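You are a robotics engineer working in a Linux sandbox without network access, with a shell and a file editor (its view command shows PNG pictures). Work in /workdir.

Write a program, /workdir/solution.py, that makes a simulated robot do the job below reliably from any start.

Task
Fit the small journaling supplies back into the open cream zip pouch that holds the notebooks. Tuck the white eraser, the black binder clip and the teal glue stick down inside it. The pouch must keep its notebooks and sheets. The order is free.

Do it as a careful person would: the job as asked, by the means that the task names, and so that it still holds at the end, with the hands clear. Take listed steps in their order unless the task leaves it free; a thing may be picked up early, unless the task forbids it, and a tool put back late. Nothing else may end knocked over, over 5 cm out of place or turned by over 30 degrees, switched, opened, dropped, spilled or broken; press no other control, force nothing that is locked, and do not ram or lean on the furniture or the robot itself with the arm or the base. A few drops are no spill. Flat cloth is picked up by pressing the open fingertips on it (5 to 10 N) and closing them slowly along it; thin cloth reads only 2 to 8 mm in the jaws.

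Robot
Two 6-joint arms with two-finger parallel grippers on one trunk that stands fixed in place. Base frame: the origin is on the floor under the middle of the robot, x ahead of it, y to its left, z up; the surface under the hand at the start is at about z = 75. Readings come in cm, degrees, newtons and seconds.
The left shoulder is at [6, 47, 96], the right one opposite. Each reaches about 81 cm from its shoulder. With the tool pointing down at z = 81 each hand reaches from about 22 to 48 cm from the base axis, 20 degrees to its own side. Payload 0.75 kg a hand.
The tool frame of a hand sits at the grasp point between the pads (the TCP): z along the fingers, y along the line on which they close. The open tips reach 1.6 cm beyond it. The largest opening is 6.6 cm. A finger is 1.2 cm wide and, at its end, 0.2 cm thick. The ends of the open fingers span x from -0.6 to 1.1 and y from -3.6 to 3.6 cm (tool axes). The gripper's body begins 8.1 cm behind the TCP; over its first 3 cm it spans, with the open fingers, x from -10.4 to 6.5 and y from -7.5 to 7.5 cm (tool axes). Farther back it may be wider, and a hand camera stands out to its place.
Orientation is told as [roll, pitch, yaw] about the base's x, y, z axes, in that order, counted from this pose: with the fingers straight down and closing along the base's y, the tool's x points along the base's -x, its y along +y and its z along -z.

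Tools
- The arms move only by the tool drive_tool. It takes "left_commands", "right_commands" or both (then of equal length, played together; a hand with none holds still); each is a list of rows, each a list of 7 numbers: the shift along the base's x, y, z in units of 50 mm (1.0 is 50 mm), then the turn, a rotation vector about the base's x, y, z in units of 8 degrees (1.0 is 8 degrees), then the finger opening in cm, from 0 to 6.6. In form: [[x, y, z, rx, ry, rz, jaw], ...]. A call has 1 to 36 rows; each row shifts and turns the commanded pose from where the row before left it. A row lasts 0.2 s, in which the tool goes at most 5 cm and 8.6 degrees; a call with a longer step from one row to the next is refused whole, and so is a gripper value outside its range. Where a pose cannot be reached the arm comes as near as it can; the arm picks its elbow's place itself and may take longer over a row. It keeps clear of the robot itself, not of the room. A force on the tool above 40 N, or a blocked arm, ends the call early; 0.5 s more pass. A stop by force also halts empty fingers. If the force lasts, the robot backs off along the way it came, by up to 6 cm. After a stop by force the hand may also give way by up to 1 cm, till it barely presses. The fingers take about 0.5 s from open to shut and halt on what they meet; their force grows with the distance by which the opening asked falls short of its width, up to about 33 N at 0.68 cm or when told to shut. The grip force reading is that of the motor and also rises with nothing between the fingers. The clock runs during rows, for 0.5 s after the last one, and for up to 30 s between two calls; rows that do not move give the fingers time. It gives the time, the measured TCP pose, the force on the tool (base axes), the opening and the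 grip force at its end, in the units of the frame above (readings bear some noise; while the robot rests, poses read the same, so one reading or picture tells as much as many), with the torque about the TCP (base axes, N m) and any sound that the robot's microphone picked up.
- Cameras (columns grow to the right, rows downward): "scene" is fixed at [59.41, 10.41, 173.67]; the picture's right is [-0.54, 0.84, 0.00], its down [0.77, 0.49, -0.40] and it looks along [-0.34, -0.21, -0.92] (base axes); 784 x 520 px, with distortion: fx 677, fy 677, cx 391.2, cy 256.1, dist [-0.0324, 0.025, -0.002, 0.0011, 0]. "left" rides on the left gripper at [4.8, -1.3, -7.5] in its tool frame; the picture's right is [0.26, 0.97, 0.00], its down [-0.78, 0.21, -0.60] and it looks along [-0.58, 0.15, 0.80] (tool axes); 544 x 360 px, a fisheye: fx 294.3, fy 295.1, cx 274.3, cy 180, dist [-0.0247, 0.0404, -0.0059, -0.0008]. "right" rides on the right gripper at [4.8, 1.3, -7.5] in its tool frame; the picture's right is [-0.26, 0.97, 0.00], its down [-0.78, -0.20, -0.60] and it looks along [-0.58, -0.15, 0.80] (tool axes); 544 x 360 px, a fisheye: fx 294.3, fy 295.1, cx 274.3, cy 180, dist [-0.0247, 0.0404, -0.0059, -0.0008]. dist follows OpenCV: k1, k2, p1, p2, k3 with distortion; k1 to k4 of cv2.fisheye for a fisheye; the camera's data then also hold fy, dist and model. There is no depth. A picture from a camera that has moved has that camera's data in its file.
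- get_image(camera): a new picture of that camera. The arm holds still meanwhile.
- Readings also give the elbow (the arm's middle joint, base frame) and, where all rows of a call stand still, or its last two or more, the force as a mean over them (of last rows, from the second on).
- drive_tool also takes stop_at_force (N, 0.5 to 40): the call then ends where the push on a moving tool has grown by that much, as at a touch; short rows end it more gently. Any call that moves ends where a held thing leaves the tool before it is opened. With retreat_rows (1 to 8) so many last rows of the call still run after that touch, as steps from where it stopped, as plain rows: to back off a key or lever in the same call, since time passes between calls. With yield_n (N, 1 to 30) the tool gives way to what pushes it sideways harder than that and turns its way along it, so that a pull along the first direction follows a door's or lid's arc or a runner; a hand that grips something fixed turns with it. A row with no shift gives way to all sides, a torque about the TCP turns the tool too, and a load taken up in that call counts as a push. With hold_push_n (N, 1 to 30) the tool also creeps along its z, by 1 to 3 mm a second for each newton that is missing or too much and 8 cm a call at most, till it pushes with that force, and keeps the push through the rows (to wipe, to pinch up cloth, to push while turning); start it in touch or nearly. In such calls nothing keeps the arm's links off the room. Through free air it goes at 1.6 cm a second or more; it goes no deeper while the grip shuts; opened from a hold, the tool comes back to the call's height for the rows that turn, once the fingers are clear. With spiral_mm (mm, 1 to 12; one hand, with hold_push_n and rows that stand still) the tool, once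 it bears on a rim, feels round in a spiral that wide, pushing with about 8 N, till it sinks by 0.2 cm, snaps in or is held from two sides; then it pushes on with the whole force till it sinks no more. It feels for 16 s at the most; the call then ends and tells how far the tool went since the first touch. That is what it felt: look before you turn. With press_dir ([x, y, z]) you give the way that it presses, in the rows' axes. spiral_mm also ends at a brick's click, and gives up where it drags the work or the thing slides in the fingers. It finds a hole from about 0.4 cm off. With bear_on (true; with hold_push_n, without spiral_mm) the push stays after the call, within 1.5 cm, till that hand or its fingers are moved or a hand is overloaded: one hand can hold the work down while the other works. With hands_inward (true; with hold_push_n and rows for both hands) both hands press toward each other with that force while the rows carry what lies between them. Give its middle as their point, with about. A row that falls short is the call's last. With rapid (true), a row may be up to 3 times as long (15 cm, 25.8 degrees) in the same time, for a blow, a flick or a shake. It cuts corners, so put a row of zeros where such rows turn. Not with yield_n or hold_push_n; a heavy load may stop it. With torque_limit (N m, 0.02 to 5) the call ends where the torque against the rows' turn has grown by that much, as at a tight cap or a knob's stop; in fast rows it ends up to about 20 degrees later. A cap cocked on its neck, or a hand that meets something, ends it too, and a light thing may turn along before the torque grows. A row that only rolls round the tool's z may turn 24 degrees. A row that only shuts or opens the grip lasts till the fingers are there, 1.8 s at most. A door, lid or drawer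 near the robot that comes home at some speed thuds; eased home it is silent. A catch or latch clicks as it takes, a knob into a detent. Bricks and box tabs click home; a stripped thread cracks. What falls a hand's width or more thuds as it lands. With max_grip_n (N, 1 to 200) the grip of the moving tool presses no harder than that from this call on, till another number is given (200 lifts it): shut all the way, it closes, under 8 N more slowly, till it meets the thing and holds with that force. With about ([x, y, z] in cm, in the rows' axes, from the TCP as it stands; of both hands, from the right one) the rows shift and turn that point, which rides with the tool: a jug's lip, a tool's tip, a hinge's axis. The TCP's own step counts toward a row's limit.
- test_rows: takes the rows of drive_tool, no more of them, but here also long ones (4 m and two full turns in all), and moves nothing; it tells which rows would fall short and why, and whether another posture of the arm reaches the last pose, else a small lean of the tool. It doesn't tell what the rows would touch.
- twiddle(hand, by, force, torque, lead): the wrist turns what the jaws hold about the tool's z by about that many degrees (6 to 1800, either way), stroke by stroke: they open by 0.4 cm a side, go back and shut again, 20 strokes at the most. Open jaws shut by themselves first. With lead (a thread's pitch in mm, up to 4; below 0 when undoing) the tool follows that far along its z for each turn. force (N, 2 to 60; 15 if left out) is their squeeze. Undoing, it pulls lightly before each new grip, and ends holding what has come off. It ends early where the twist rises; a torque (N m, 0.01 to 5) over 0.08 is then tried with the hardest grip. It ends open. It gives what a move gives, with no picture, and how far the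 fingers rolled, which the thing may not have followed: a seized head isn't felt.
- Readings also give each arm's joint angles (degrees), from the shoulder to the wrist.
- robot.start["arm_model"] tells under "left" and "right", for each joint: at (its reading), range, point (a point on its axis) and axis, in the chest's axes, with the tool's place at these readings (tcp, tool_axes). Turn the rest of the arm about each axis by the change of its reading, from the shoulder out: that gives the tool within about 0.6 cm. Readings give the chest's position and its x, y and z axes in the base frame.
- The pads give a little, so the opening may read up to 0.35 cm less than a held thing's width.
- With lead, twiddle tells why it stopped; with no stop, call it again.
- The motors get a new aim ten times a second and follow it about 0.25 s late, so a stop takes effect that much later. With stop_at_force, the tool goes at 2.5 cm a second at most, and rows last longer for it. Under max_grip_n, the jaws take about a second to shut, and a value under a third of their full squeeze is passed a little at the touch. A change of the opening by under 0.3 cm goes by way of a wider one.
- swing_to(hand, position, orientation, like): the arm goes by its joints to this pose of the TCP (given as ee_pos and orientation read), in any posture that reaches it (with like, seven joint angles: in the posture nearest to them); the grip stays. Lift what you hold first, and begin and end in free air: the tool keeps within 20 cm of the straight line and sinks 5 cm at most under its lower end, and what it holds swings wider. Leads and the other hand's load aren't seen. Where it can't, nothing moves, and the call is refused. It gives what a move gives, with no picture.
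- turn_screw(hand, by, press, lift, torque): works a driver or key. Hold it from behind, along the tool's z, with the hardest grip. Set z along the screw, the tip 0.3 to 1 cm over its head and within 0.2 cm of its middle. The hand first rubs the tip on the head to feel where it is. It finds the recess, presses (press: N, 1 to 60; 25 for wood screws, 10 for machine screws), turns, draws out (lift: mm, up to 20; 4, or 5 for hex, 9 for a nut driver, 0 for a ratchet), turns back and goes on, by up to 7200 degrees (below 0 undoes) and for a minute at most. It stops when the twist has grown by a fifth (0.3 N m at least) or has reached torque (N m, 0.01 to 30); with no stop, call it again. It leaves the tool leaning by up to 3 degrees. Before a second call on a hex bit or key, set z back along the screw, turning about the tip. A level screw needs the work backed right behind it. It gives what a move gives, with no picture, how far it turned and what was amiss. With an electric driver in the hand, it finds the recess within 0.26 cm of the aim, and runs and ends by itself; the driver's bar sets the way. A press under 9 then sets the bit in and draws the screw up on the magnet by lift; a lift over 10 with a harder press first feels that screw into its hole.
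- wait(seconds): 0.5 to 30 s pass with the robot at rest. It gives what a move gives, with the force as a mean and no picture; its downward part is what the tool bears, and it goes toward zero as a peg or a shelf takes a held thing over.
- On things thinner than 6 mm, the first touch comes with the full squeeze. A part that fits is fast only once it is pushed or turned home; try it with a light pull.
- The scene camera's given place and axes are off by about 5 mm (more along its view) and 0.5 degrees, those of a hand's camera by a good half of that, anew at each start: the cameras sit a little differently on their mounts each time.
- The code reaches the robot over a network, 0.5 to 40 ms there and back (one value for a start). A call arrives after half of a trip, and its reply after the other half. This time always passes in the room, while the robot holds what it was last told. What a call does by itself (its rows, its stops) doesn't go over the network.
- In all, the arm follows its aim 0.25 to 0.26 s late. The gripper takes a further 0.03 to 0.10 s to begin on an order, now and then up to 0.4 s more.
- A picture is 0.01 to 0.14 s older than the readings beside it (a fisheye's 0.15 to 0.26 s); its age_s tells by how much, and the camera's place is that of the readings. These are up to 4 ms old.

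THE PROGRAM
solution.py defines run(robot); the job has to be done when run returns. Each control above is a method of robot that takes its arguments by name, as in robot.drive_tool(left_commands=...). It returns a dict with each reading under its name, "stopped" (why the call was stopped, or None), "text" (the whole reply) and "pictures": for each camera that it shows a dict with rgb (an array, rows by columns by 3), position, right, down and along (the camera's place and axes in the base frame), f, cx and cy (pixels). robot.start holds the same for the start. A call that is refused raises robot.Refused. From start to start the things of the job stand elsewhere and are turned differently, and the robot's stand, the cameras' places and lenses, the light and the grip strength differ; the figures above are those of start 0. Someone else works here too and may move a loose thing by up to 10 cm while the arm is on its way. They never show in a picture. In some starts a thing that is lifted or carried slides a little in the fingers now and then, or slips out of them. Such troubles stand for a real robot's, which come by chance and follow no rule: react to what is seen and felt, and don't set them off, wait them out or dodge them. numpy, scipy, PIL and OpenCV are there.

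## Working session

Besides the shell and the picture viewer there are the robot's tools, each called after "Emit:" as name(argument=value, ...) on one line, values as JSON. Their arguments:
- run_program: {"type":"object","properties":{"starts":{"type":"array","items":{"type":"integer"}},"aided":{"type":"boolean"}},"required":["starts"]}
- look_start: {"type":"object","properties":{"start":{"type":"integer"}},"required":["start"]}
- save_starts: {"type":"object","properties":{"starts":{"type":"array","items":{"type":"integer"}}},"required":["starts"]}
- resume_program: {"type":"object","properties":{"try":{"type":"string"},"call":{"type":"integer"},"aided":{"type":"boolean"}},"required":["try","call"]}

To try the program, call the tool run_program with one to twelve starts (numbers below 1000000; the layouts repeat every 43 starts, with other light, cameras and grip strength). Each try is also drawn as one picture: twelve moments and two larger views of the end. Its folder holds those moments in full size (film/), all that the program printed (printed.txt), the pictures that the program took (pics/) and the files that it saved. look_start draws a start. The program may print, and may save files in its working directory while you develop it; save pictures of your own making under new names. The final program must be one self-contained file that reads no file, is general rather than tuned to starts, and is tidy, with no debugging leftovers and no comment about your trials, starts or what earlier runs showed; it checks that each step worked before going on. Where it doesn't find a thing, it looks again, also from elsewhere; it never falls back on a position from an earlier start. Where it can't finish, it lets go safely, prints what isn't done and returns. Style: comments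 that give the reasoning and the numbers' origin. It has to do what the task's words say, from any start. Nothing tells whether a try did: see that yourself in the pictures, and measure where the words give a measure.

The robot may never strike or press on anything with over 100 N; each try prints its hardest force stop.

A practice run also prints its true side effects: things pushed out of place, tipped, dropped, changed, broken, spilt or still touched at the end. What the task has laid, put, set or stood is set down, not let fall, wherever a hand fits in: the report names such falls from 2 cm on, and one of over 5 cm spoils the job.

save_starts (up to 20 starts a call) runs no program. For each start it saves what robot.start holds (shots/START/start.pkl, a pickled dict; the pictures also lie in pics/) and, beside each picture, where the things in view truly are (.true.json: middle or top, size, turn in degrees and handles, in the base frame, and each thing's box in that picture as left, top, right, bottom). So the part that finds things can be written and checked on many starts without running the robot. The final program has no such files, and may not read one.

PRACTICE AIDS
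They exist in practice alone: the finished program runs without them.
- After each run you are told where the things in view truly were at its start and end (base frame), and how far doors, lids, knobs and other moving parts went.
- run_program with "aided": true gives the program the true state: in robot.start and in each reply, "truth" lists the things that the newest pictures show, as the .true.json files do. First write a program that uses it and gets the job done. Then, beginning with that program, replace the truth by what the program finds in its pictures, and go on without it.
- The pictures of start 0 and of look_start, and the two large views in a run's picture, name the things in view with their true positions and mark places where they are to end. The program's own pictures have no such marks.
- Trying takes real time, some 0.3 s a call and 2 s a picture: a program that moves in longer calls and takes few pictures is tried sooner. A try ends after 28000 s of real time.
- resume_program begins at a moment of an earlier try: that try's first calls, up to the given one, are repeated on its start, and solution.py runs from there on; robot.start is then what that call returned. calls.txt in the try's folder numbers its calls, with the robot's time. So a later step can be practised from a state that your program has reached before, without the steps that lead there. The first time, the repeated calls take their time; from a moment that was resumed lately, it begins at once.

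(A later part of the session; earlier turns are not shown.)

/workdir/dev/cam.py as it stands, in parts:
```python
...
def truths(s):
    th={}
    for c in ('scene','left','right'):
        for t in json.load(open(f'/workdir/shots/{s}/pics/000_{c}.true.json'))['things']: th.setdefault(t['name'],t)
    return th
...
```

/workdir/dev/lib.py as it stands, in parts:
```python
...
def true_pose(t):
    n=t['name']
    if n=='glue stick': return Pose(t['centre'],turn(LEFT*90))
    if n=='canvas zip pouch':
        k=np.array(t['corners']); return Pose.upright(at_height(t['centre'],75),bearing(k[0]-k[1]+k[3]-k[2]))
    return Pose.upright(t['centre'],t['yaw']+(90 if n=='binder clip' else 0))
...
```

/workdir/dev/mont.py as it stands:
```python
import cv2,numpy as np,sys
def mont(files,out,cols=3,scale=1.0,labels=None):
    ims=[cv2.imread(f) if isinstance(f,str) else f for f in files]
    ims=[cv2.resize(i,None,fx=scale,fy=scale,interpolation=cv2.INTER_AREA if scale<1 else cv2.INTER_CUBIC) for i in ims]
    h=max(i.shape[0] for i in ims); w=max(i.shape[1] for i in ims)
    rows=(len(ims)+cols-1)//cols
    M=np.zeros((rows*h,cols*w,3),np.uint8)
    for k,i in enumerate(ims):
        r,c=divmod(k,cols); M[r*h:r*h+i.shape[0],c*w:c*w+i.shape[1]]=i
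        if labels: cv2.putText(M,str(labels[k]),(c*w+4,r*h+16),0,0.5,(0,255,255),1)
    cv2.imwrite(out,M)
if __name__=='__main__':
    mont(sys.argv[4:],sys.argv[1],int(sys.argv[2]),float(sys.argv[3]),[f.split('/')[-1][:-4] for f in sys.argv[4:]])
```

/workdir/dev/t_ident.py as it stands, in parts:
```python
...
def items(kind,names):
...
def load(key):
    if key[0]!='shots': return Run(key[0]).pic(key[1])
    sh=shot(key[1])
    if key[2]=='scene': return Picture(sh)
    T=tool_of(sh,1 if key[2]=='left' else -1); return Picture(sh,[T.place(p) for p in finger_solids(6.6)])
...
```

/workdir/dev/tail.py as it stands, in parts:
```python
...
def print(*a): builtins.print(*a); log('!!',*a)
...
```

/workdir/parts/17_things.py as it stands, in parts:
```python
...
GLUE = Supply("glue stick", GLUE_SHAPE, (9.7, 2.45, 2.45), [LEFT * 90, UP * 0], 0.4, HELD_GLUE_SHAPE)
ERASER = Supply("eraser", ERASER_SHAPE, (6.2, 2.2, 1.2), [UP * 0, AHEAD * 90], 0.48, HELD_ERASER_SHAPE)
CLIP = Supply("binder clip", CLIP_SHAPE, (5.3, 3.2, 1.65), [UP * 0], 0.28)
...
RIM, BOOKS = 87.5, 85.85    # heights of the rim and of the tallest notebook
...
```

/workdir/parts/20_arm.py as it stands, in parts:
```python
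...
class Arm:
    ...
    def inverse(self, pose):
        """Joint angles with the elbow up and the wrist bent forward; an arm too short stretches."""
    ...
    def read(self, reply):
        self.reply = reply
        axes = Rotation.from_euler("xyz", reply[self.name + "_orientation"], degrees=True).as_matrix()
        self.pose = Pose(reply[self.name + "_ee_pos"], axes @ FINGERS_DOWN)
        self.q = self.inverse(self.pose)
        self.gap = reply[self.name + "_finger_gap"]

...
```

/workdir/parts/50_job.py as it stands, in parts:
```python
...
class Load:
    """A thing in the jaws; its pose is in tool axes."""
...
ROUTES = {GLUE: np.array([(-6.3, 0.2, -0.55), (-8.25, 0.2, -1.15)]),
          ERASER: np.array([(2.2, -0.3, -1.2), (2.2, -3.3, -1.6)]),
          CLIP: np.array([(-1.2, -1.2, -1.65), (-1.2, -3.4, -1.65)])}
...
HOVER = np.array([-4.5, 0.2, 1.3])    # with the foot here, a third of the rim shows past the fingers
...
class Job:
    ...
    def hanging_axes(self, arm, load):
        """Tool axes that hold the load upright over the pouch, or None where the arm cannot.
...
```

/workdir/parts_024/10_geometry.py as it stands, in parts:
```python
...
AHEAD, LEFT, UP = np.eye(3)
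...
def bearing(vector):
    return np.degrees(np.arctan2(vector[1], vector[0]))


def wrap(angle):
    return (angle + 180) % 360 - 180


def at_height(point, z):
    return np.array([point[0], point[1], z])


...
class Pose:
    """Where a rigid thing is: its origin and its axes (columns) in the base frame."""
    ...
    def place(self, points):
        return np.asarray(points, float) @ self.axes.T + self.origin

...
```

Emit:
run_program(starts=[16,20,21,23,24,27,29,41], aided=true)

```text
start 16: the program ran to its end; ended at 331 s after 301 calls; force stops 0; side effects: none; picture: runs/025_start16/film.png
truly, at the start (base frame, cm): glue stick middle [47.3, 22.1, 79.8], turned -55.0 degrees; canvas zip pouch middle [57.1, -0.5, 80.8]; eraser middle [31.5, 8.3, 75.6], turned -106.0 degrees; binder clip middle [32.7, -11.9, 75.8], turned -43.0 degrees; sticker sheet middle [56.3, -3.0, 80.7], its own corners [[50.5, -2.3, 75.1], [62.0, -3.9, 75.1], [62.1, -3.5, 86.2], [50.6, -2.0, 86.2]], 10% lying open; sticker sheet middle [56.3, -2.8, 80.5], its own corners [[50.2, -2.1, 75.1], [62.3, -3.7, 75.1], [62.4, -3.5, 85.9], [50.3, -1.9, 85.9]], 10% lying open; kraft card middle [56.6, -3.2, 80.7], its own corners [[52.2, -2.8, 75.1], [61.1, -3.9, 75.1], [61.1, -3.5, 86.3], [52.2, -2.4, 86.3]], 12% lying open; grey notebook middle [57.0, -2.0, 80.2], turned 83.0 degrees; pen middle [46.0, -27.1, 76.0], turned -142.0 degrees; grey notebook cover middle [57.2, -1.2, 80.3], turned to -0.0 degrees (shut 0.0, open 180.0); yellow notebook middle [57.7, -0.6, 80.8], turned 82.0 degrees; pink sticker book cover middle [49.4, -23.4, 75.5], turned to -0.0 degrees (shut 0.0, open 180.0); yellow notebook cover middle [57.8, 0.1, 80.7], turned to 0.0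 degrees (shut 0.0, open 180.0); white memo book cover middle [58.0, 1.7, 80.4], turned to -0.0 degrees (shut 0.0, open 180.0); pink sticker book middle [49.3, -23.3, 75.2], turned -45.0 degrees; black sticker album cover middle [57.9, 2.2, 80.0], turned to -0.0 degrees (shut 0.0, open 180.0)
truly, at the end (base frame, cm): glue stick middle [49.5, 0.0, 80.7], turned -87.0 degrees; canvas zip pouch middle [57.6, -0.8, 80.6]; eraser middle [61.7, -3.8, 76.2], turned 172.0 degrees; binder clip middle [53.5, -2.9, 77.1], turned 175.0 degrees
truly, parts that move: grey notebook cover turns from 0 (shut) to 180 (open) degrees: -0 at the start, -0 to -0 on the way, -0 at the end; pink sticker book cover turns from 0 (shut) to 180 (open) degrees: -0 at the start, -0 to -0 on the way, -0 at the end; yellow notebook cover turns from 0 (shut) to 180 (open) degrees: 0 at the start, 0 to 0 on the way, -0 at the end; white memo book cover turns from 0 (shut) to 180 (open) degrees: -0 at the start, -0 to 0.7 on the way, -0 at the end; black sticker album cover turns from 0 (shut) to 180 (open) degrees: -0 at the start, -0 to -0 on the way, -0 at the end; zip pull turns from 0 (shut) to 25 (open) degrees: -5.5 at the start, -5.5 to 25 on the way, 25 at the end; key ring turns from 0 (shut) to 120 (open) degrees: -3.5 at the start, -27.9 to -3.5 on the way, -25.1 at the end; jump ring turns from 0 (shut) to 110 (open) degrees: 82 at the start, 82 to 94.1 on the way, 94.1 at the end
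All three are in the pouch.

start 20: the program ran to its end; ended at 331 s after 294 calls; force stops 0; side effects: none; picture: runs/025_start20/film.png
truly, at the start (base frame, cm): glue stick middle [40.3, 28.9, 79.8], turned 26.0 degrees; canvas zip pouch middle [62.1, -0.5, 80.8]; eraser middle [35.2, 19.2, 75.6], turned -87.0 degrees; binder clip middle [48.2, -9.7, 75.8], turned -69.0 degrees; sticker sheet middle [61.3, -3.0, 80.7], its own corners [[55.5, -2.3, 75.1], [67.0, -3.9, 75.1], [67.1, -3.5, 86.2], [55.6, -2.0, 86.2]], 10% lying open; sticker sheet middle [61.3, -2.8, 80.5], its own corners [[55.2, -2.1, 75.1], [67.3, -3.7, 75.1], [67.4, -3.5, 85.9], [55.3, -1.9, 85.9]], 10% lying open; kraft card middle [61.6, -3.2, 80.7], its own corners [[57.2, -2.8, 75.1], [66.1, -3.9, 75.1], [66.1, -3.5, 86.3], [57.2, -2.4, 86.3]], 12% lying open; grey notebook middle [62.0, -2.0, 80.2], turned 83.0 degrees; pen middle [51.0, -27.1, 76.0], turned -142.0 degrees; grey notebook cover middle [62.2, -1.2, 80.3], turned to -0.0 degrees (shut 0.0, open 180.0); yellow notebook middle [62.7, -0.6, 80.8], turned 82.0 degrees; yellow notebook cover middle [62.8, 0.1, 80.7], turned to 0.0 degrees (shut 0.0, open 180.0); pink sticker book cover middle [54.4, -23.4, 75.5], turned to -0.0 degrees (shut 0.0, open 180.0); pink sticker book middle [54.3, -23.3, 75.2], turned -45.0 degrees; white memo book middle [62.9, 1.0, 80.3], turned -90.0 degrees; white memo book cover middle [63.0, 1.7, 80.4], turned to -0.0 degrees (shut 0.0, open 180.0)
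truly, at the end (base frame, cm): glue stick middle [54.1, -0.2, 81.1], turned -29.0 degrees; canvas zip pouch middle [62.2, -1.1, 80.6]; eraser middle [64.9, -4.4, 79.0], turned -37.0 degrees; binder clip middle [60.6, -3.6, 79.8], turned 173.0 degrees
truly, parts that move: grey notebook cover turns from 0 (shut) to 180 (open) degrees: -0 at the start, -0 to -0 on the way, -0 at the end; yellow notebook cover turns from 0 (shut) to 180 (open) degrees: 0 at the start, 0 to 0 on the way, -0 at the end; pink sticker book cover turns from 0 (shut) to 180 (open) degrees: -0 at the start, -0 to -0 on the way, -0 at the end; white memo book cover turns from 0 (shut) to 180 (open) degrees: -0 at the start, -0 to -0 on the way, -0 at the end; black sticker album cover turns from 0 (shut) to 180 (open) degrees: -0 at the start, -0 to -0 on the way, -0 at the end; zip pull turns from 0 (shut) to 25 (open) degrees: -5.5 at the start, -5.6 to 25 on the way, 25 at the end; key ring turns from 0 (shut) to 120 (open) degrees: -3.5 at the start, -33.6 to -3.4 on the way, -26.8 at the end; lobster clasp turns from 0 (shut) to 110 (open) degrees: -20.9 at the start, -28.3 to -18.5 on the way, -21.5 at the end
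All three are in the pouch.

start 21: the program crashed; ended at 327 s after 246 calls; force stops 10, the hardest at 40 N; side effects: glue stick is still touched; picture: runs/025_start21/film.png
truly, at the start (base frame, cm): glue stick middle [37.3, 15.2, 79.8], turned 60.0 degrees; canvas zip pouch middle [67.1, -5.5, 80.8]; eraser middle [32.3, -14.4, 75.6], turned 112.0 degrees; binder clip middle [24.8, -28.6, 75.8], turned 118.0 degrees; pen middle [56.0, -32.1, 76.0], turned -142.0 degrees; mesh pen pouch middle [58.2, -33.5, 76.5]; pink sticker book cover middle [59.4, -28.4, 75.5], turned to -0.0 degrees (shut 0.0, open 180.0); brush pen middle [58.7, -32.7, 76.1], turned 43.0 degrees; pink sticker book middle [59.3, -28.3, 75.2], turned -45.0 degrees; highlighter middle [60.9, -33.7, 76.5], turned 43.0 degrees; pen middle [61.2, -36.0, 76.1], turned -137.0 degrees; sticker sheet middle [66.3, -7.9, 80.7], its own corners [[60.5, -7.3, 75.1], [72.0, -8.9, 75.1], [72.1, -8.5, 86.2], [60.6, -7.0, 86.2]], 10% lying open; kraft card middle [66.6, -8.2, 80.7], its own corners [[62.2, -7.8, 75.1], [71.1, -8.9, 75.1], [71.1, -8.5, 86.3], [62.2, -7.4, 86.3]], 12% lying open; sticker sheet middle [66.3, -7.8, 80.5], its own corners [[60.2, -7.1, 75.1], [72.3, -8.7, 75.1], [72.4, -8.5, 85.9], [60.3, -6.9, 85.9]], 10% lying open; grey notebook middle [67.0, -7.0, 80.2], turned 83.0 degrees; page flag dispenser middle [64.4, -33.3, 75.3], turned -45.0 degrees
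truly, at the end (base frame, cm): glue stick middle [59.5, -0.7, 94.9], turned -39.0 degrees; canvas zip pouch middle [67.1, -5.9, 80.8]; eraser middle [32.4, -14.4, 75.6], turned 112.0 degrees; binder clip middle [64.9, -8.3, 77.7], turned 173.0 degrees; yellow notebook cover middle [67.8, -4.9, 80.7], turned to -0.0 degrees (shut 0.0, open 180.0); yellow notebook middle [67.7, -5.6, 80.8], turned 82.0 degrees; sticker sheet middle [66.2, -9.0, 80.6], its own corners [[60.4, -7.9, 75.1], [72.0, -8.7, 75.1], [71.9, -9.4, 86.2], [60.4, -8.9, 86.1]], 16% lying open; grey notebook cover middle [67.2, -6.1, 80.3], turned to -0.0 degrees (shut 0.0, open 180.0); white memo book cover middle [68.0, -3.5, 80.4], turned to -0.0 degrees (shut 0.0, open 180.0); white memo book middle [67.9, -4.2, 80.3], turned 84.0 degrees; sticker sheet middle [66.2, -8.9, 80.5], its own corners [[60.1, -7.8, 75.2], [72.3, -8.6, 75.1], [72.3, -9.4, 85.9], [60.1, -8.8, 85.9]], 18% lying open; kraft card middle [66.5, -9.2, 80.7], its own corners [[62.1, -8.1, 75.1], [71.0, -8.7, 75.1], [70.9, -9.6, 86.3], [61.9, -9.6, 86.2]], 20% lying open; grey notebook middle [67.1, -7.0, 80.2], turned 82.0 degrees; black sticker album cover middle [67.9, -2.9, 80.0], turned to -0.0 degrees (shut 0.0, open 180.0); black sticker album middle [67.9, -3.2, 79.9], turned -84.0 degrees; pouch zip slider middle [75.9, -6.9, 87.3], turned 163.0 degrees
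truly, parts that move: pink sticker book cover turns from 0 (shut) to 180 (open) degrees: -0 at the start, -0 to -0 on the way, -0 at the end; white memo book cover turns from 0 (shut) to 180 (open) degrees: -0 at the start, -0 to -0 on the way, -0 at the end; yellow notebook cover turns from 0 (shut) to 180 (open) degrees: 0 at the start, 0 to 0 on the way, -0 at the end; grey notebook cover turns from 0 (shut) to 180 (open) degrees: -0 at the start, -0 to -0 on the way, -0 at the end; zip pull turns from 0 (shut) to 25 (open) degrees: -5.5 at the start, -5.5 to 25 on the way, 25 at the end; key ring turns from 0 (shut) to 120 (open) degrees: -3.5 at the start, -28.2 to -3.4 on the way, -27 at the end; black sticker album cover turns from 0 (shut) to 180 (open) degrees: -0 at the start, -0 to -0 on the way, -0 at the end; lobster clasp turns from 0 (shut) to 110 (open) degrees: -16.9 at the start, -16.9 to -16.9 on the way, -16.9 at the end
glue stick: it meets something in the mouth
glue stick: the arm was stopped on its way
glue stick: the arm was stopped on its way
glue stick: the arm was stopped on its way
glue stick: it meets something in the mouth
glue stick: the arm was stopped on its way
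eraser: the pouch is out of this arm's reach
eraser: the pouch is out of this arm's reach
glue stick: the pouch is out of this arm's reach
glue stick: the pouch is out of this arm's reach
Traceback (most recent call last):
  File "solution.py", line 1266, in run
    try: _run(_Robot(robot))
         ~~~~^^^^^^^^^^^^^^^
  File "solution.py", line 1173, in run
    job.stow(supply)
    ~~~~~~~~^^^^^^^^
  File "solution.py", line 1164, in stow
    self.set_down(arm, arm.source)
    ~~~~~~~~~~~~~^^^^^^^^^^^^^^^^^
  File "solution.py", line 1230, in g
    r=f(s,*a,**k)
  File "solution.py", line 978, in set_down
    self.travel(arm, goal.shifted(2 * UP))
    ~~~~~~~~~~~^^^^^^^^^^^^^^^^^^^^^^^^^^^
  File "solution.py", line 930, in travel
    raise Trouble("the arm was stopped on its way")
<run_path>.Trouble: the arm was stopped on its way

start 23: the program ran to its end; ended at 557 s after 428 calls; force stops 1, the hardest at 40 N; side effects: none; picture: runs/025_start23/film.png
truly, at the start (base frame, cm): glue stick middle [29.5, 16.4, 79.8], turned 59.0 degrees; canvas zip pouch middle [62.1, -5.5, 80.8]; eraser middle [41.9, 20.7, 75.6], turned -15.0 degrees; binder clip middle [29.9, -8.9, 75.8], turned 13.0 degrees; sticker sheet middle [61.3, -7.9, 80.7], its own corners [[55.5, -7.3, 75.1], [67.0, -8.9, 75.1], [67.1, -8.5, 86.2], [55.6, -7.0, 86.2]], 10% lying open; sticker sheet middle [61.3, -7.8, 80.5], its own corners [[55.2, -7.1, 75.1], [67.3, -8.7, 75.1], [67.4, -8.5, 85.9], [55.3, -6.9, 85.9]], 10% lying open; kraft card middle [61.6, -8.2, 80.7], its own corners [[57.2, -7.8, 75.1], [66.1, -8.9, 75.1], [66.1, -8.5, 86.3], [57.2, -7.4, 86.3]], 12% lying open; grey notebook middle [62.0, -7.0, 80.2], turned 83.0 degrees; yellow notebook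 middle [62.7, -5.6, 80.8], turned 82.0 degrees; yellow notebook cover middle [62.8, -4.9, 80.7], turned to 0.0 degrees (shut 0.0, open 180.0); white memo book middle [62.9, -3.9, 80.3], turned -90.0 degrees; pen middle [51.0, -32.1, 76.0], turned -142.0 degrees; white memo book cover middle [63.0, -3.3, 80.4], turned to -0.0 degrees (shut 0.0, open 180.0)
truly, at the end (base frame, cm): glue stick middle [54.3, -5.2, 81.2], turned 108.0 degrees; canvas zip pouch middle [62.4, -6.1, 80.6]; binder clip middle [60.8, -8.8, 77.7], turned 171.0 degrees
truly, parts that move: yellow notebook cover turns from 0 (shut) to 180 (open) degrees: 0 at the start, 0 to 0 on the way, -0 at the end; white memo book cover turns from 0 (shut) to 180 (open) degrees: -0 at the start, -0 to -0 on the way, -0 at the end; black sticker album cover turns from 0 (shut) to 180 (open) degrees: -0 at the start, -0 to -0 on the way, -0 at the end; zip pull turns from 0 (shut) to 25 (open) degrees: -5.5 at the start, -5.5 to 25 on the way, 25 at the end; pink sticker book cover turns from 0 (shut) to 180 (open) degrees: -0 at the start, -0 to -0 on the way, -0 at the end; key ring turns from 0 (shut) to 120 (open) degrees: -3.5 at the start, -29.6 to -2.1 on the way, -16.7 at the end; lobster clasp turns from 0 (shut) to 110 (open) degrees: -1.4 at the start, -22.6 to -1.4 on the way, -13.4 at the end; grey notebook cover turns from 0 (shut) to 180 (open) degrees: -0 at the start, -0 to -0 on the way, -0 at the end
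glue stick: its cap does not show in the pouch
eraser: it slipped out of the fingers
All three are in the pouch.

start 24: the program ran to its end; ended at 363 s after 323 calls; force stops 1, the hardest at 40 N; side effects: none; picture: runs/025_start24/film.png
truly, at the start (base frame, cm): glue stick middle [35.7, 8.4, 79.8], turned 36.0 degrees; canvas zip pouch middle [62.1, -5.5, 80.8]; eraser middle [32.3, 1.4, 75.6], turned -104.0 degrees; binder clip middle [44.1, -11.7, 75.8], turned 9.0 degrees; sticker sheet middle [61.3, -8.0, 80.7], its own corners [[55.5, -7.3, 75.1], [67.0, -8.9, 75.1], [67.1, -8.5, 86.2], [55.6, -7.0, 86.2]], 10% lying open; sticker sheet middle [61.3, -7.8, 80.5], its own corners [[55.2, -7.1, 75.1], [67.3, -8.7, 75.1], [67.4, -8.5, 85.9], [55.3, -6.9, 85.9]], 10% lying open; kraft card middle [61.6, -8.2, 80.7], its own corners [[57.2, -7.8, 75.1], [66.1, -8.9, 75.1], [66.1, -8.5, 86.3], [57.2, -7.4, 86.3]], 12% lying open; grey notebook middle [62.0, -7.0, 80.2], turned 83.0 degrees; grey notebook cover middle [62.1, -6.2, 80.3], turned to -0.0 degrees (shut 0.0, open 180.0); yellow notebook middle [62.7, -5.6, 80.8], turned 82.0 degrees; yellow notebook cover middle [62.8, -4.9, 80.7], turned to 0.0 degrees (shut 0.0, open 180.0); pen middle [51.0, -32.1, 76.0], turned -142.0 degrees; white memo book middle [62.9, -4.0, 80.3], turned -90.0 degrees; white memo book cover middle [63.0, -3.3, 80.4], turned to -0.0 degrees (shut 0.0, open 180.0); pink sticker book cover middle [54.4, -28.4, 75.5], turned to -0.0 degrees (shut 0.0, open 180.0); pink sticker book middle [54.3, -28.3, 75.2], turned -45.0 degrees
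truly, at the end (base frame, cm): glue stick middle [53.8, -4.7, 80.9], turned -48.0 degrees; canvas zip pouch middle [61.9, -6.0, 80.5]; eraser middle [64.1, -9.1, 78.6], turned -88.0 degrees; binder clip middle [60.7, -9.8, 84.0], turned 171.0 degrees
truly, parts that move: grey notebook cover turns from 0 (shut) to 180 (open) degrees: -0 at the start, -0 to -0 on the way, -0 at the end; yellow notebook cover turns from 0 (shut) to 180 (open) degrees: 0 at the start, 0 to 0 on the way, -0 at the end; white memo book cover turns from 0 (shut) to 180 (open) degrees: -0 at the start, -0 to 0.4 on the way, 0.1 at the end; pink sticker book cover turns from 0 (shut) to 180 (open) degrees: -0 at the start, -0 to -0 on the way, -0 at the end; black sticker album cover turns from 0 (shut) to 180 (open) degrees: -0 at the start, -0 to -0 on the way, -0 at the end; zip pull turns from 0 (shut) to 25 (open) degrees: -5.5 at the start, -5.5 to 25 on the way, 25 at the end; key ring turns from 0 (shut) to 120 (open) degrees: -3.5 at the start, -36.8 to -3.4 on the way, -36.8 at the end; lobster clasp turns from 0 (shut) to 110 (open) degrees: -16.2 at the start, -26.6 to -14.5 on the way, -22 at the end
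binder clip: the notebooks are not where they seemed
All three are in the pouch.

start 27: the program ran to its end; ended at 396 s after 307 calls; force stops 0; side effects: none; picture: runs/025_start27/film.png
truly, at the start (base frame, cm): glue stick middle [51.4, 9.5, 79.8], turned -78.0 degrees; canvas zip pouch middle [62.1, -0.5, 80.8]; eraser middle [41.4, 5.2, 75.6], turned 84.0 degrees; binder clip middle [46.1, -6.5, 75.8], turned -31.0 degrees; pen middle [51.0, -27.1, 76.0], turned -142.0 degrees; pink sticker book cover middle [54.4, -23.4, 75.5], turned to -0.0 degrees (shut 0.0, open 180.0); sticker sheet middle [61.3, -3.0, 80.7], its own corners [[55.5, -2.3, 75.1], [67.0, -3.9, 75.1], [67.1, -3.5, 86.2], [55.6, -2.0, 86.2]], 10% lying open; pink sticker book middle [54.3, -23.3, 75.2], turned -45.0 degrees; sticker sheet middle [61.3, -2.8, 80.5], its own corners [[55.2, -2.1, 75.1], [67.3, -3.7, 75.1], [67.4, -3.5, 85.9], [55.3, -1.9, 85.9]], 10% lying open; kraft card middle [61.6, -3.2, 80.7], its own corners [[57.2, -2.8, 75.1], [66.1, -3.9, 75.1], [66.1, -3.5, 86.3], [57.2, -2.4, 86.3]], 12% lying open; mesh pen pouch middle [53.2, -28.5, 76.5]; brush pen middle [53.7, -27.7, 76.1], turned 43.0 degrees; grey notebook middle [62.0, -2.0, 80.2], turned 83.0 degrees; grey notebook cover middle [62.2, -1.2, 80.3], turned to -0.0 degrees (shut 0.0, open 180.0); yellow notebook middle [62.7, -0.6, 80.8], turned 82.0 degrees; yellow notebook cover middle [62.8, 0.1, 80.7], turned to 0.0 degrees (shut 0.0, open 180.0)
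truly, at the end (base frame, cm): glue stick middle [54.1, 0.3, 80.8], turned -50.0 degrees; canvas zip pouch middle [62.2, -1.0, 80.6]; eraser middle [66.4, -4.0, 78.0], turned -7.0 degrees; binder clip middle [59.8, -3.5, 77.4], turned 174.0 degrees
truly, parts that move: pink sticker book cover turns from 0 (shut) to 180 (open) degrees: -0 at the start, -0 to -0 on the way, -0 at the end; grey notebook cover turns from 0 (shut) to 180 (open) degrees: -0 at the start, -0 to -0 on the way, -0 at the end; yellow notebook cover turns from 0 (shut) to 180 (open) degrees: 0 at the start, 0 to 1.3 on the way, -0 at the end; black sticker album cover turns from 0 (shut) to 180 (open) degrees: -0 at the start, -0 to -0 on the way, -0 at the end; white memo book cover turns from 0 (shut) to 180 (open) degrees: -0 at the start, -0 to -0 on the way, -0 at the end; zip pull turns from 0 (shut) to 25 (open) degrees: -5.5 at the start, -5.5 to 25 on the way, 25 at the end; key ring turns from 0 (shut) to 120 (open) degrees: -3.5 at the start, -36.3 to -3.5 on the way, -25.4 at the end; chain link turns from 0 (shut) to 110 (open) degrees: -18.9 at the start, -18.9 to -18.9 on the way, -18.9 at the end
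eraser: it is no longer where it was
All three are in the pouch.

start 29: the program ran to its end; ended at 686 s after 426 calls; force stops 5, the hardest at 40 N; side effects: binder clip was dropped, not set down; picture: runs/025_start29/film.png
truly, at the start (base frame, cm): glue stick middle [30.6, 19.3, 79.8], turned 56.0 degrees; canvas zip pouch middle [67.1, -5.5, 80.8]; eraser middle [32.9, -11.4, 75.6], turned -108.0 degrees; binder clip middle [26.5, -22.4, 75.8], turned -142.0 degrees; pen middle [56.0, -32.1, 76.0], turned -142.0 degrees; pink sticker book cover middle [59.4, -28.4, 75.5], turned to -0.0 degrees (shut 0.0, open 180.0); pink sticker book middle [59.3, -28.3, 75.2], turned -45.0 degrees; mesh pen pouch middle [58.2, -33.5, 76.5]; brush pen middle [58.7, -32.7, 76.1], turned 43.0 degrees; sticker sheet middle [66.3, -8.0, 80.7], its own corners [[60.5, -7.3, 75.1], [72.0, -8.9, 75.1], [72.1, -8.5, 86.2], [60.6, -7.0, 86.2]], 10% lying open; sticker sheet middle [66.3, -7.8, 80.5], its own corners [[60.2, -7.1, 75.1], [72.3, -8.7, 75.1], [72.4, -8.5, 85.9], [60.3, -6.9, 85.9]], 10% lying open; kraft card middle [66.6, -8.2, 80.7], its own corners [[62.2, -7.8, 75.1], [71.1, -8.9, 75.1], [71.1, -8.5, 86.3], [62.2, -7.4, 86.3]], 12% lying open; grey notebook middle [67.0, -7.0, 80.2], turned 83.0 degrees
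truly, at the end (base frame, cm): glue stick middle [58.9, -4.6, 80.6], turned -40.0 degrees; canvas zip pouch middle [67.0, -5.5, 80.5]; eraser middle [32.9, -11.4, 75.6], turned -108.0 degrees; binder clip middle [69.3, -24.3, 75.8], turned 172.0 degrees
truly, parts that move: pink sticker book cover turns from 0 (shut) to 180 (open) degrees: -0 at the start, -0 to -0 on the way, -0 at the end; white memo book cover turns from 0 (shut) to 180 (open) degrees: -0 at the start, -0 to -0 on the way, -0 at the end; yellow notebook cover turns from 0 (shut) to 180 (open) degrees: 0 at the start, 0 to 0 on the way, -0 at the end; zip pull turns from 0 (shut) to 25 (open) degrees: -5.5 at the start, -5.5 to 25 on the way, 25 at the end; lobster clasp turns from 0 (shut) to 110 (open) degrees: -1.4 at the start, -32.3 to -1.4 on the way, -18.2 at the end; key ring turns from 0 (shut) to 120 (open) degrees: -3.5 at the start, -31.3 to -3.3 on the way, -27.6 at the end; acrylic charm turns from 0 (shut) to 120 (open) degrees: -6.6 at the start, -83.4 to -6.6 on the way, -83.4 at the end; black sticker album cover turns from 0 (shut) to 180 (open) degrees: -0 at the start, -0 to -0 on the way, -0 at the end
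glue stick: it meets something in the mouth
glue stick: it meets something in the mouth
glue stick: the arm was stopped on its way
eraser: no hand can get at it
eraser: no hand can get at it
binder clip: it is no longer where it was
binder clip: it is no longer where it was
binder clip: it is no longer where it was
binder clip: it is no longer where it was
binder clip: it is no longer where it was
eraser: no hand can get at it
eraser: no hand can get at it
binder clip: it is no longer where it was
binder clip: it went down outside the pouch
binder clip: it is no longer where it was
binder clip: it slipped out of the fingers
binder clip: no hand can get at it
Not in the pouch: eraser, binder clip.

start 41: the program ran to its end; ended at 347 s after 280 calls; force stops 0; side effects: none; picture: runs/025_start41/film.png
truly, at the start (base frame, cm): glue stick middle [24.1, 27.8, 79.8], turned 51.0 degrees; canvas zip pouch middle [40.8, 47.1, 80.8]; eraser middle [23.9, 10.9, 75.6], turned -172.0 degrees; binder clip middle [53.0, 0.1, 75.8], turned -4.0 degrees; zip pull middle [48.6, 51.6, 87.7], turned to -5.5 degrees (shut 0.0, open 25.0); sticker sheet middle [41.9, 44.8, 80.7], its own corners [[37.4, 41.1, 75.1], [46.6, 48.2, 75.1], [46.4, 48.5, 86.2], [37.1, 41.5, 86.2]], 10% lying open; kraft card middle [42.3, 44.9, 80.7], its own corners [[38.9, 42.0, 75.1], [46.0, 47.5, 75.1], [45.7, 47.9, 86.3], [38.6, 42.3, 86.3]], 12% lying open; sticker sheet middle [41.8, 44.9, 80.5], its own corners [[37.0, 41.1, 75.1], [46.7, 48.5, 75.1], [46.5, 48.7, 85.9], [36.9, 41.3, 85.9]], 10% lying open; yellow notebook cover middle [40.8, 48.0, 80.7], turned to 0.0 degrees (shut 0.0, open 180.0); grey notebook cover middle [41.2, 46.7, 80.3], turned to -0.0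 degrees (shut 0.0, open 180.0); yellow notebook middle [41.3, 47.5, 80.8], turned 127.0 degrees; grey notebook middle [41.8, 46.0, 80.2], turned 128.0 degrees; white memo book cover middle [39.8, 49.2, 80.4], turned to -0.0 degrees (shut 0.0, open 180.0); white memo book middle [40.2, 48.7, 80.3], turned -45.0 degrees; black sticker album cover middle [39.4, 49.6, 80.0], turned to -0.0 degrees (shut 0.0, open 180.0); black sticker album middle [39.6, 49.4, 79.9], turned -52.0 degrees
truly, at the end (base frame, cm): glue stick middle [34.7, 42.3, 80.9], turned -135.0 degrees; canvas zip pouch middle [41.3, 47.1, 80.6]; eraser middle [46.5, 47.9, 77.1], turned -142.0 degrees; binder clip middle [41.0, 44.0, 77.8], turned 38.0 degrees
truly, parts that move: zip pull turns from 0 (shut) to 25 (open) degrees: -5.5 at the start, -5.5 to 25 on the way, 25 at the end; yellow notebook cover turns from 0 (shut) to 180 (open) degrees: 0 at the start, 0 to 0 on the way, -0 at the end; grey notebook cover turns from 0 (shut) to 180 (open) degrees: -0 at the start, -0 to -0 on the way, -0 at the end; white memo book cover turns from 0 (shut) to 180 (open) degrees: -0 at the start, -0 to -0 on the way, -0 at the end; black sticker album cover turns from 0 (shut) to 180 (open) degrees: -0 at the start, -0 to -0 on the way, -0 at the end; pink sticker book cover turns from 0 (shut) to 180 (open) degrees: -0 at the start, -0 to -0 on the way, -0 at the end; key ring turns from 0 (shut) to 120 (open) degrees: -3.5 at the start, -26.9 to -3.4 on the way, -21.1 at the end; lobster clasp turns from 0 (shut) to 110 (open) degrees: -22.1 at the start, -22.3 to -18.8 on the way, -18.8 at the end
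All three are in the pouch.
```

```bash
cd /workdir; cat dev/t_plan.py; python - <<'E'
exec(open('/workdir/dev/lib.py').read())
import collections
c=collections.defaultdict(list)
for s in range(43):
    f=glob.glob(f'/workdir/shots/{s}/pics/*scene*.true.json') or glob.glob(f'/workdir/shots/{s}/*/*scene*.true.json') or glob.glob(f'/workdir/shots/{s}/*scene*.true.json')
    t=json.load(open(f[0])); t=t['things'] if isinstance(t,dict) and 'things' in t else t
    p=[x for x in t if x['name']=='canvas zip pouch'][0]; c[tuple(np.round(p['centre'][:2]))].append(s)
for k,v in c.items(): print(k,v)
E
grep -vE "cand|find_pouch|sharpened" runs/025_start21/log.txt | cut -c1-170 | head -70
```

```text
from lib import *
from multiprocessing import Pool
cv2.setNumThreads(1)
class R:
    def __init__(s,k): s.start=pickle.load(open(f'/workdir/shots/{k}/start.pkl','rb'))
def job(k):
    J=Job(R(k)); T=truths(k); p=true_pose(T['canvas zip pouch']); J.pouch=Pose(at_height(p.origin,RIM),p.axes); J.scene=Picture(J.robot.start['pictures']['scene']); out=f'{k:2d}'
    S=[GLUE,ERASER,CLIP]
    for i,s in enumerate(S):
        J.on_table={o:true_pose(T[o.name]) for o in S[i+1:]}; P=true_pose(T[s.name]); t=time.time()
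        d=J.plans(s,P,True); out+=f' | {s.name[:2]} '+(f'{d[0][1].name[0]} {d[0][0]:3.0f} c{d[0][2].cost:.0f}' if d else '-       ')
        if not d or d[0][0]<=12:
            m=J.plan_move(s,P); out+=f' move {m[0].name[0]} {J.comfort(m[0],m[1]):.0f} c{m[1].cost:.0f} {np.linalg.norm(m[2].origin-m[1].pose.origin):.0f}cm {time.time()-t:.0f}s' if m else ' NONE'
    return out
if __name__=='__main__':
    with Pool(2) as p: print('\n'.join(p.map(job,range(43))))
(np.float64(57.0), np.float64(-16.0)) [0]
(np.float64(67.0), np.float64(-6.0)) [1, 21, 29, 32, 38, 40]
(np.float64(62.0), np.float64(-0.0)) [2, 7, 8, 11, 12, 15, 17, 18, 20, 27, 30, 39]
(np.float64(57.0), np.float64(-6.0)) [3, 4, 6, 14, 22, 31, 34, 42]
(np.float64(67.0), np.float64(-16.0)) [5, 33]
(np.float64(57.0), np.float64(-0.0)) [9, 10, 16]
(np.float64(62.0), np.float64(-6.0)) [13, 23, 24, 37]
(np.float64(62.0), np.float64(4.0)) [19, 25, 36]
(np.float64(58.0), np.float64(29.0)) [26]
(np.float64(57.0), np.float64(4.0)) [28]
(np.float64(58.0), np.float64(36.0)) [35]
(np.float64(41.0), np.float64(47.0)) [41]
== glue stick t=0
  located [36.3 14.2 79.8] 0
take left hd0 tilt50 open6.6 cost0.0 comfort35 q[ 65.  25. 118. -80.  45. -50.]
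  009_left take gl q0.77 r0.79 v1.00 d[-1.3 -0.2  1.5] w[-1. -2.  2.]
  011_left take gl q0.74 r0.76 v1.00 d[ 0.1 -0.1 -0.2] w[ 2. -0. -0.]
  013_left take gl q0.75 r0.74 v1.00 d[ 0.1 -0.2 -0.2] w[ 1. -0. -0.]
  taken gap 2.15 foot[-6.6  0.   5.6] tilt50
  021_left sight_pouch ca q0.64 r0.00 v0.63 d[ 1.5  0.4 -0.2] w[ 2. -0. -2.]
  023_left sight_pouch ca q0.69 r0.00 v0.80 d[-0.7  0.2 -0.5] w[ 1.  0. -2.]
  025_left check_load foot[-6.7 -0.1  5.4] tilt51 lean2
  025_left sight_pouch ca q0.63 r0.00 v0.40 d[0.8 0.3 0.9] w[-0.  1.  2.]
tuck left q[ 40.  63.  18.  14.  44. 162.] tilt51 foot[-6.7 -0.1  5.4]
  true pouch [67.1 -5.5  0. ] -8
   believed centre[-5.5  1.1 93.3] foot[-5.3  0.7 88.5] | gl[-5.1  1.6 93.5] t9 [88.4, 98.5] kr-2.7 gr-1.5 ye-0.0
   believed centre[-6.2  0.5 93. ] foot[-6.1  0.  88.2] | gl[-5.8  1.  93.2] t10 [88.2, 98.2] kr-2.7 gr-1.5 ye-0.0
STOP 30 stopped in row 1 (left hand): the force on the tool passed its limit at 40 N (the readings are from after the stop); the commanded pose is now the measured one
   sink False
   believed centre[-6.4  0.6 92.7] foot[-6.2  0.2 87.9] | gl[-5.9  1.2 92.9] t9 [87.9, 97.9] kr-2.7 gr-1.5 ye-0.0
!! glue stick: it meets something in the mouth
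STOP 33 stopped in row 3 (left hand): the force on the tool passed its limit at 40 N (the readings are from after the stop); the commanded pose is now the measured one
!! glue stick: the arm was stopped on its way
STOP 36 stopped in row 2 (left hand): the force on the tool passed its limit at 40 N (the readings are from after the stop); the commanded pose is now the measured one
!! glue stick: the arm was stopped on its way
STOP 39 stopped in row 2 (left hand): the force on the tool passed its limit at 40 N (the readings are from after the stop); the commanded pose is now the measured one
!! glue stick: the arm was stopped on its way
  043_left sight_pouch ca q0.67 r0.00 v0.60 d[ 1.4  0.3 -0. ] w[ 1. -1. -2.]
  045_left sight_pouch ca q0.69 r0.00 v0.82 d[-0.7  0.2 -0.9] w[ 0. -0. -1.]
  047_left check_load foot[-6.8 -0.3  5.5] tilt51 lean1
  047_left sight_pouch ca q0.59 r0.00 v0.42 d[0.8 0.3 0.7] w[ 0. -0.  2.]
tuck left q[ 41.  65.  18.  11.  42. 163.] tilt51 foot[-6.8 -0.3  5.5]
   believed centre[-5.2  0.4 92.8] foot[-4.8  0.2 88. ] | gl[-4.9  0.9 92.3] t8 [87.3, 97.3] kr-2.7 gr-1.5 ye-0.0
STOP 48 stopped in row 3 (left hand): the force on the tool passed its limit at 40 N (the readings are from after the stop); the commanded pose is now the measured one
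STOP 50 stopped in row 3 (left hand): the force on the tool passed its limit at 40 N (the readings are from after the stop); the commanded pose is now the measured one
STOP 51 stopped in row 4 (left hand): the force on the tool passed its limit at 40 N (the readings are from after the stop); the commanded pose is now the measured one
   believed centre[-6.3  0.6 92.3] foot[-6.   0.4 87.5] | gl[-6.   1.1 91.8] t7 [86.8, 96.7] kr-2.7 gr-1.5 ye-0.0
STOP 55 stopped in row 1 (left hand): the force on the tool passed its limit at 40 N (the readings are from after the stop); the commanded pose is now the measured one
   sink False
   believed centre[-6.5  0.5 91.8] foot[-6.2  0.2 87. ] | gl[-6.2  1.1 91.2] t8 [86.3, 96.2] kr-2.9 gr-1.5 ye-0.0
!! glue stick: it meets something in the mouth
STOP 58 stopped in row 3 (left hand): the force on the tool passed its limit at 40 N (the readings are from after the stop); the commanded pose is now the measured one
!! glue stick: the arm was stopped on its way
set_down [37. 14. 85.]
   sink False
== eraser t=102.7
  located [ 31.4 -15.3  75.6] -72
take right hd-72 tilt38 open6.0 cost0.0 comfort35 q[ 66.  50.  77. -24.  84. 148.]
  081_right take er q0.67 r0.75 v1.00 d[-0.5  0.8  0.2] w[-0.  1.  1.]
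  083_right take er q0.64 r0.74 v1.00 d[ 0.1  0.1 -0.1] w[-0. -0. -0.]
  085_right take er q0.50 r0.05 v1.00 d[-0.1  0.1  0.1] w[ 0.  0. -1.]
   sink False
  taken gap 2.08 foot[-3.7 -0.   4.2] tilt51
!! eraser: the pouch is out of this arm's reach
!! eraser: the pouch is out of this arm's reach
set_down [ 31. -12.  77.]
   sink False
== binder clip t=148.1
  located [ 23.8 -29.5  75.8] -155
take right hd-169 tilt38 open6.6 cost7.0 comfort18 q[  33.   34.  113.   14.   70. -167.]
  115_right take bi q0.58 r0.92 v1.00 d[-0.8 -0.8  0.1] w[-1.  2. -2.]
  117_right take bi q0.52 r0.89 v1.00 d[0.  0.  0.1] w[-0. -0. -0.]
  119_right take bi q0.51 r0.79 v1.00 d[ 0.1 -0.  -0.1] w[ 0. -0. -2.]
   sink False
  taken gap 3.1 foot[-2.9  0.   3.8] tilt51
  132_right sight_pouch ca q0.64 r0.00 v0.78 d[1.3 0.1 0.3] w[ 2.  3. -3.]
  134_right sight_pouch ca q0.60 r0.00 v1.00 d[0.1 0.2 0.7] w[ 0. -1. -0.]
  136_right check_load foot[-3.   0.1  4. ] tilt50 lean1
  136_right sight_pouch ca q0.56 r0.00 v0.39 d[-0.6 -0.2 -0.7] w[-0.  0.  0.]
tuck right q[ 29.  49.  50.  42.  44. 122.] tilt50 foot[-3.   0.1  4. ]
   believed centre[-4.2  0.1 91.2] foot[-4.1  0.1 88.6] | bi[-4.9 -0.1 91.8] t84 [89.0, 94.6] kr-2.6 gr-1.5 ye-0.0
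   believed centre[-1.3 -1.2 90.8] foot[-1.3 -1.2 88.2] | bi[-2.  -1.5 91.4] t84 [88.6, 94.2] kr-2.6 gr-1.5 ye-0.0
```

```bash
cd /workdir && cat > /tmp/reach.py <<'E'
exec(open('/workdir/dev/lib.py').read())
np.set_printoptions(suppress=True,linewidth=220,precision=0)
class R:
    def __init__(s,k): s.start=pickle.load(open(f'/workdir/shots/{k}/start.pkl','rb'))
J=Job(R(0)); a=J.arms[0]; print(a.upper,a.fore,a.hand,a.crank,a.limits)
FOOT={GLUE:[-6.7,0,5.5],ERASER:[-3.9,0,4.5],CLIP:[-3.1,0,4.0]}
for k in (1,5,2,13,19,26,35,41,0):
    T=truths(k); p=true_pose(T['canvas zip pouch']); P=J.pouch=Pose(at_height(p.origin,RIM),p.axes); print('layout',k,P.origin,round(P.heading))
    for s in (GLUE,ERASER,CLIP):
        f=np.array(FOOT[s]); d=np.array([-np.sin(np.radians(51)),0,np.cos(np.radians(51))]); L=Load(s,Pose(f-d*s.size[0]/2,np.transpose([d,LEFT,np.cross(d,LEFT)])))
        out=f'  {s.name[:2]}'
        for a in J.arms:
            ax=J.hanging_axes(a,L)
            if ax is None: out+=' | -'+' '*50; continue
            ps=[Pose(P.place(x)-ax@L.foot,ax) for x in (HOVER,at_height(ROUTES[s][0],0),at_height(ROUTES[s][1],-6))]
            out+=f' | hd{wrap(bearing(ax[:,2])-P.heading):4.0f} t{np.degrees(np.arccos(-ax[2,2])):.0f} {a.inverse(ps[1])} el{np.array([a.inverse(x)[2] for x in ps])}'
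        print(out)
E
python /tmp/reach.py; grep -c STOP runs/02[1245]*/log.txt | tr '\n' ' '; grep -h "^tuck" runs/021_start1/log.txt runs/022_start1/log.txt runs/02?_start5/log.txt runs/025_start29/log.txt
```

```text
30.58646923069088 29.997366551082443 19.971747544969617 11.23070940818289 [[-175. -104.    2. -175. -105. -175.]
 [ 175.   70.  178.  175.  126.  175.]]
layout 1 [67. -6. 88.] -8
  gl | hd -45 t56 [ 40.  56.  35.  18.  35. 158.] el[11. 35. 52.] | hd  65 t51 [ 32.  45.  54.  32.  38. 137.] el[44. 54. 65.]
  er | -                                                   | -                                                  
  bi | -                                                   | hd  72 t51 [ 26.  57.  37.  40.  49. 125.] el[49. 37. 49.]
layout 5 [ 67. -16.  88.] -8
  gl | -                                                   | hd  65 t51 [ 23.  34.  73.  47.  37. 116.] el[66. 73. 83.]
  er | -                                                   | hd  72 t51 [ 16.  57.  36.  44.  57. 117.] el[67. 36. 49.]
  bi | -                                                   | hd  80 t51 [ 15.  51.  49.  50.  59. 103.] el[60. 49. 57.]
layout 2 [62. -0. 88.] -8
  gl | hd -55 t51 [ 37.  41.  60.  35.  36. 134.] el[50. 60. 71.] | hd  65 t51 [ 40.  42.  59.  26.  32. 146.] el[51. 59. 69.]
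  er | -                                                   | hd  72 t56 [ 30.  58.  37.  43.  43. 125.] el[63. 37. 52.]
  bi | -                                                   | hd  80 t51 [ 31.  55.  41.  43.  50. 120.] el[50. 41. 53.]
layout 13 [62. -6. 88.] -8
  gl | hd -55 t51 [ 41.  51.  42.  26.  41. 146.] el[26. 42. 57.] | hd  75 t51 [ 33.  38.  66.  44.  39. 119.] el[59. 66. 76.]
  er | -                                                   | hd  72 t51 [ 27.  53.  44.  40.  47. 124.] el[67. 44. 57.]
  bi | -                                                   | hd  88 t51 [ 25.  53.  45.  49.  58. 107.] el[55. 45. 55.]
layout 19 [62.  4. 88.] -8
  gl | hd -55 t51 [ 33.  35.  71.  43.  35. 123.] el[64. 71. 81.] | hd  65 t51 [ 44.  52.  40.  17.  39. 158.] el[27. 40. 54.]
  er | -                                                   | -                                                  
  bi | hd -72 t51 [ 28.  58.  36.  46.  59. 113.] el[57. 36. 35.] | hd  72 t56 [ 36.  56.  41.  41.  37. 128.] el[49. 41. 53.]
layout 26 [58. 29. 88.] 37
  gl | hd -35 t51 [ 35.  13. 107. -64.  32. -95.] el[105. 107. 112.] | -                                                  
  er | hd -88 t51 [ 5. 25. 95. 63. 38. 90.] el[107.  95.  92.] | -                                                  
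  bi | hd -88 t51 [  9.  23. 101.  68.  34.  87.] el[108. 101.  99.] | -                                                  
layout 35 [58. 36. 88.] 37
  gl | hd -35 t51 [ 25.   7. 115. -66.  23. -97.] el[112. 115. 121.] | -                                                  
  er | hd -88 t51 [-4. 25. 95. 63. 46. 84.] el[109.  95.  93.] | -                                                  
  bi | hd -88 t51 [ -1.  22. 102.  67.  41.  81.] el[110. 102. 101.] | -                                                  
layout 41 [41. 47. 88.] 37
  gl | hd -65 t51 [-13. -28. 151.  69.  33.  86.] el[147. 151. 161.] | -                                                  
  er | hd -88 t51 [-28.   2. 129.  64.  58.  60.] el[141. 129. 130.] | -                                                  
  bi | hd -88 t51 [-25.  -1. 136.  67.  55.  57.] el[142. 136. 138.] | -                                                  
layout 0 [ 57. -16.  88.] -8
  gl | -                                                   | hd  65 t51 [ 28.  18. 100.  58.  27. 106.] el[ 95. 100. 108.]
  er | -                                                   | hd  88 t51 [16. 40. 67. 55. 59. 92.] el[86. 67. 75.]
  bi | -                                                   | hd  88 t51 [17. 34. 81. 58. 55. 85.] el[87. 81. 86.]
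runs/021_start1/log.txt:1 runs/021_start10/log.txt:0 runs/021_start11/log.txt:0 runs/021_start13/log.txt:0 runs/021_start4/log.txt:0 runs/021_start5/log.txt:0 runs/021_start6/log.txt:0 runs/021_start8/log.txt:0 runs/022_start1/log.txt:0 runs/022_start15/log.txt:0 runs/022_start17/log.txt:0 runs/022_start18/log.txt:0 runs/022_start19/log.txt:0 runs/022_start4/log.txt:0 runs/022_start5/log.txt:0 runs/022_start8/log.txt:0 runs/024_start15/log.txt:2 runs/024_start18/log.txt:1 runs/024_start4/log.txt:0 runs/025_start16/log.txt:0 runs/025_start20/log.txt:0 runs/025_start21/log.txt:10 runs/025_start23/log.txt:2 runs/025_start24/log.txt:1 runs/025_start27/log.txt:0 runs/025_start29/log.txt:6 runs/025_start41/log.txt:0 tuck right q[ 20.  30.  73.  44.  42. 118.] tilt50 foot[-6.7  0.1  5.6]
tuck right q[ 16.  43.  54.  44.  55. 115.] tilt48 foot[-2.8  0.   4.6]
tuck right q[ 24.  27.  79.  35.  32. 134.] tilt50 foot[-6.9  0.   5.4]
tuck right q[15. 38. 70. 61. 46. 97.] tilt52 foot[-3.9 -0.   4.8]
tuck right q[ 15.  46.  48.  43.  57. 116.] tilt47 foot[-2.8  0.   4.4]
tuck right q[ 11.  22.  86.  54.  44. 103.] tilt52 foot[-6.9  0.   6.3]
tuck right q[  5.  31.  68.  47.  55. 110.] tilt50 foot[-6.6 -0.2  5.4]
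tuck right q[ 8. 36. 69. 55. 59. 94.] tilt48 foot[-4.1 -0.2  5.5]
tuck right q[ 6. 45. 54. 52. 72. 93.] tilt48 foot[-3.  -0.2  4.4]
tuck right q[  5.  31.  68.  47.  55. 110.] tilt50 foot[-6.7 -0.1  5.6]
tuck right q[  4.  51.  39.  50.  71. 104.] tilt49 foot[-3.8 -0.1  5.7]
tuck right q[  5.  53.  35.  50.  80. 101.] tilt49 foot[-3.1 -0.   4.2]
tuck left q[ 40.  64.  17.  14.  45. 163.] tilt50 foot[-6.7 -0.1  5.7]
tuck left q[ 39.  67.  11.  14.  48. 164.] tilt51 foot[-6.7 -0.3  5.6]
tuck left q[ 39.  68.  11.  15.  47. 164.] tilt51 foot[-6.8 -0.2  5.6]
tuck right q[ 27.  54.  43.  48.  45. 118.] tilt52 foot[-2.6 -0.   3.1]
```

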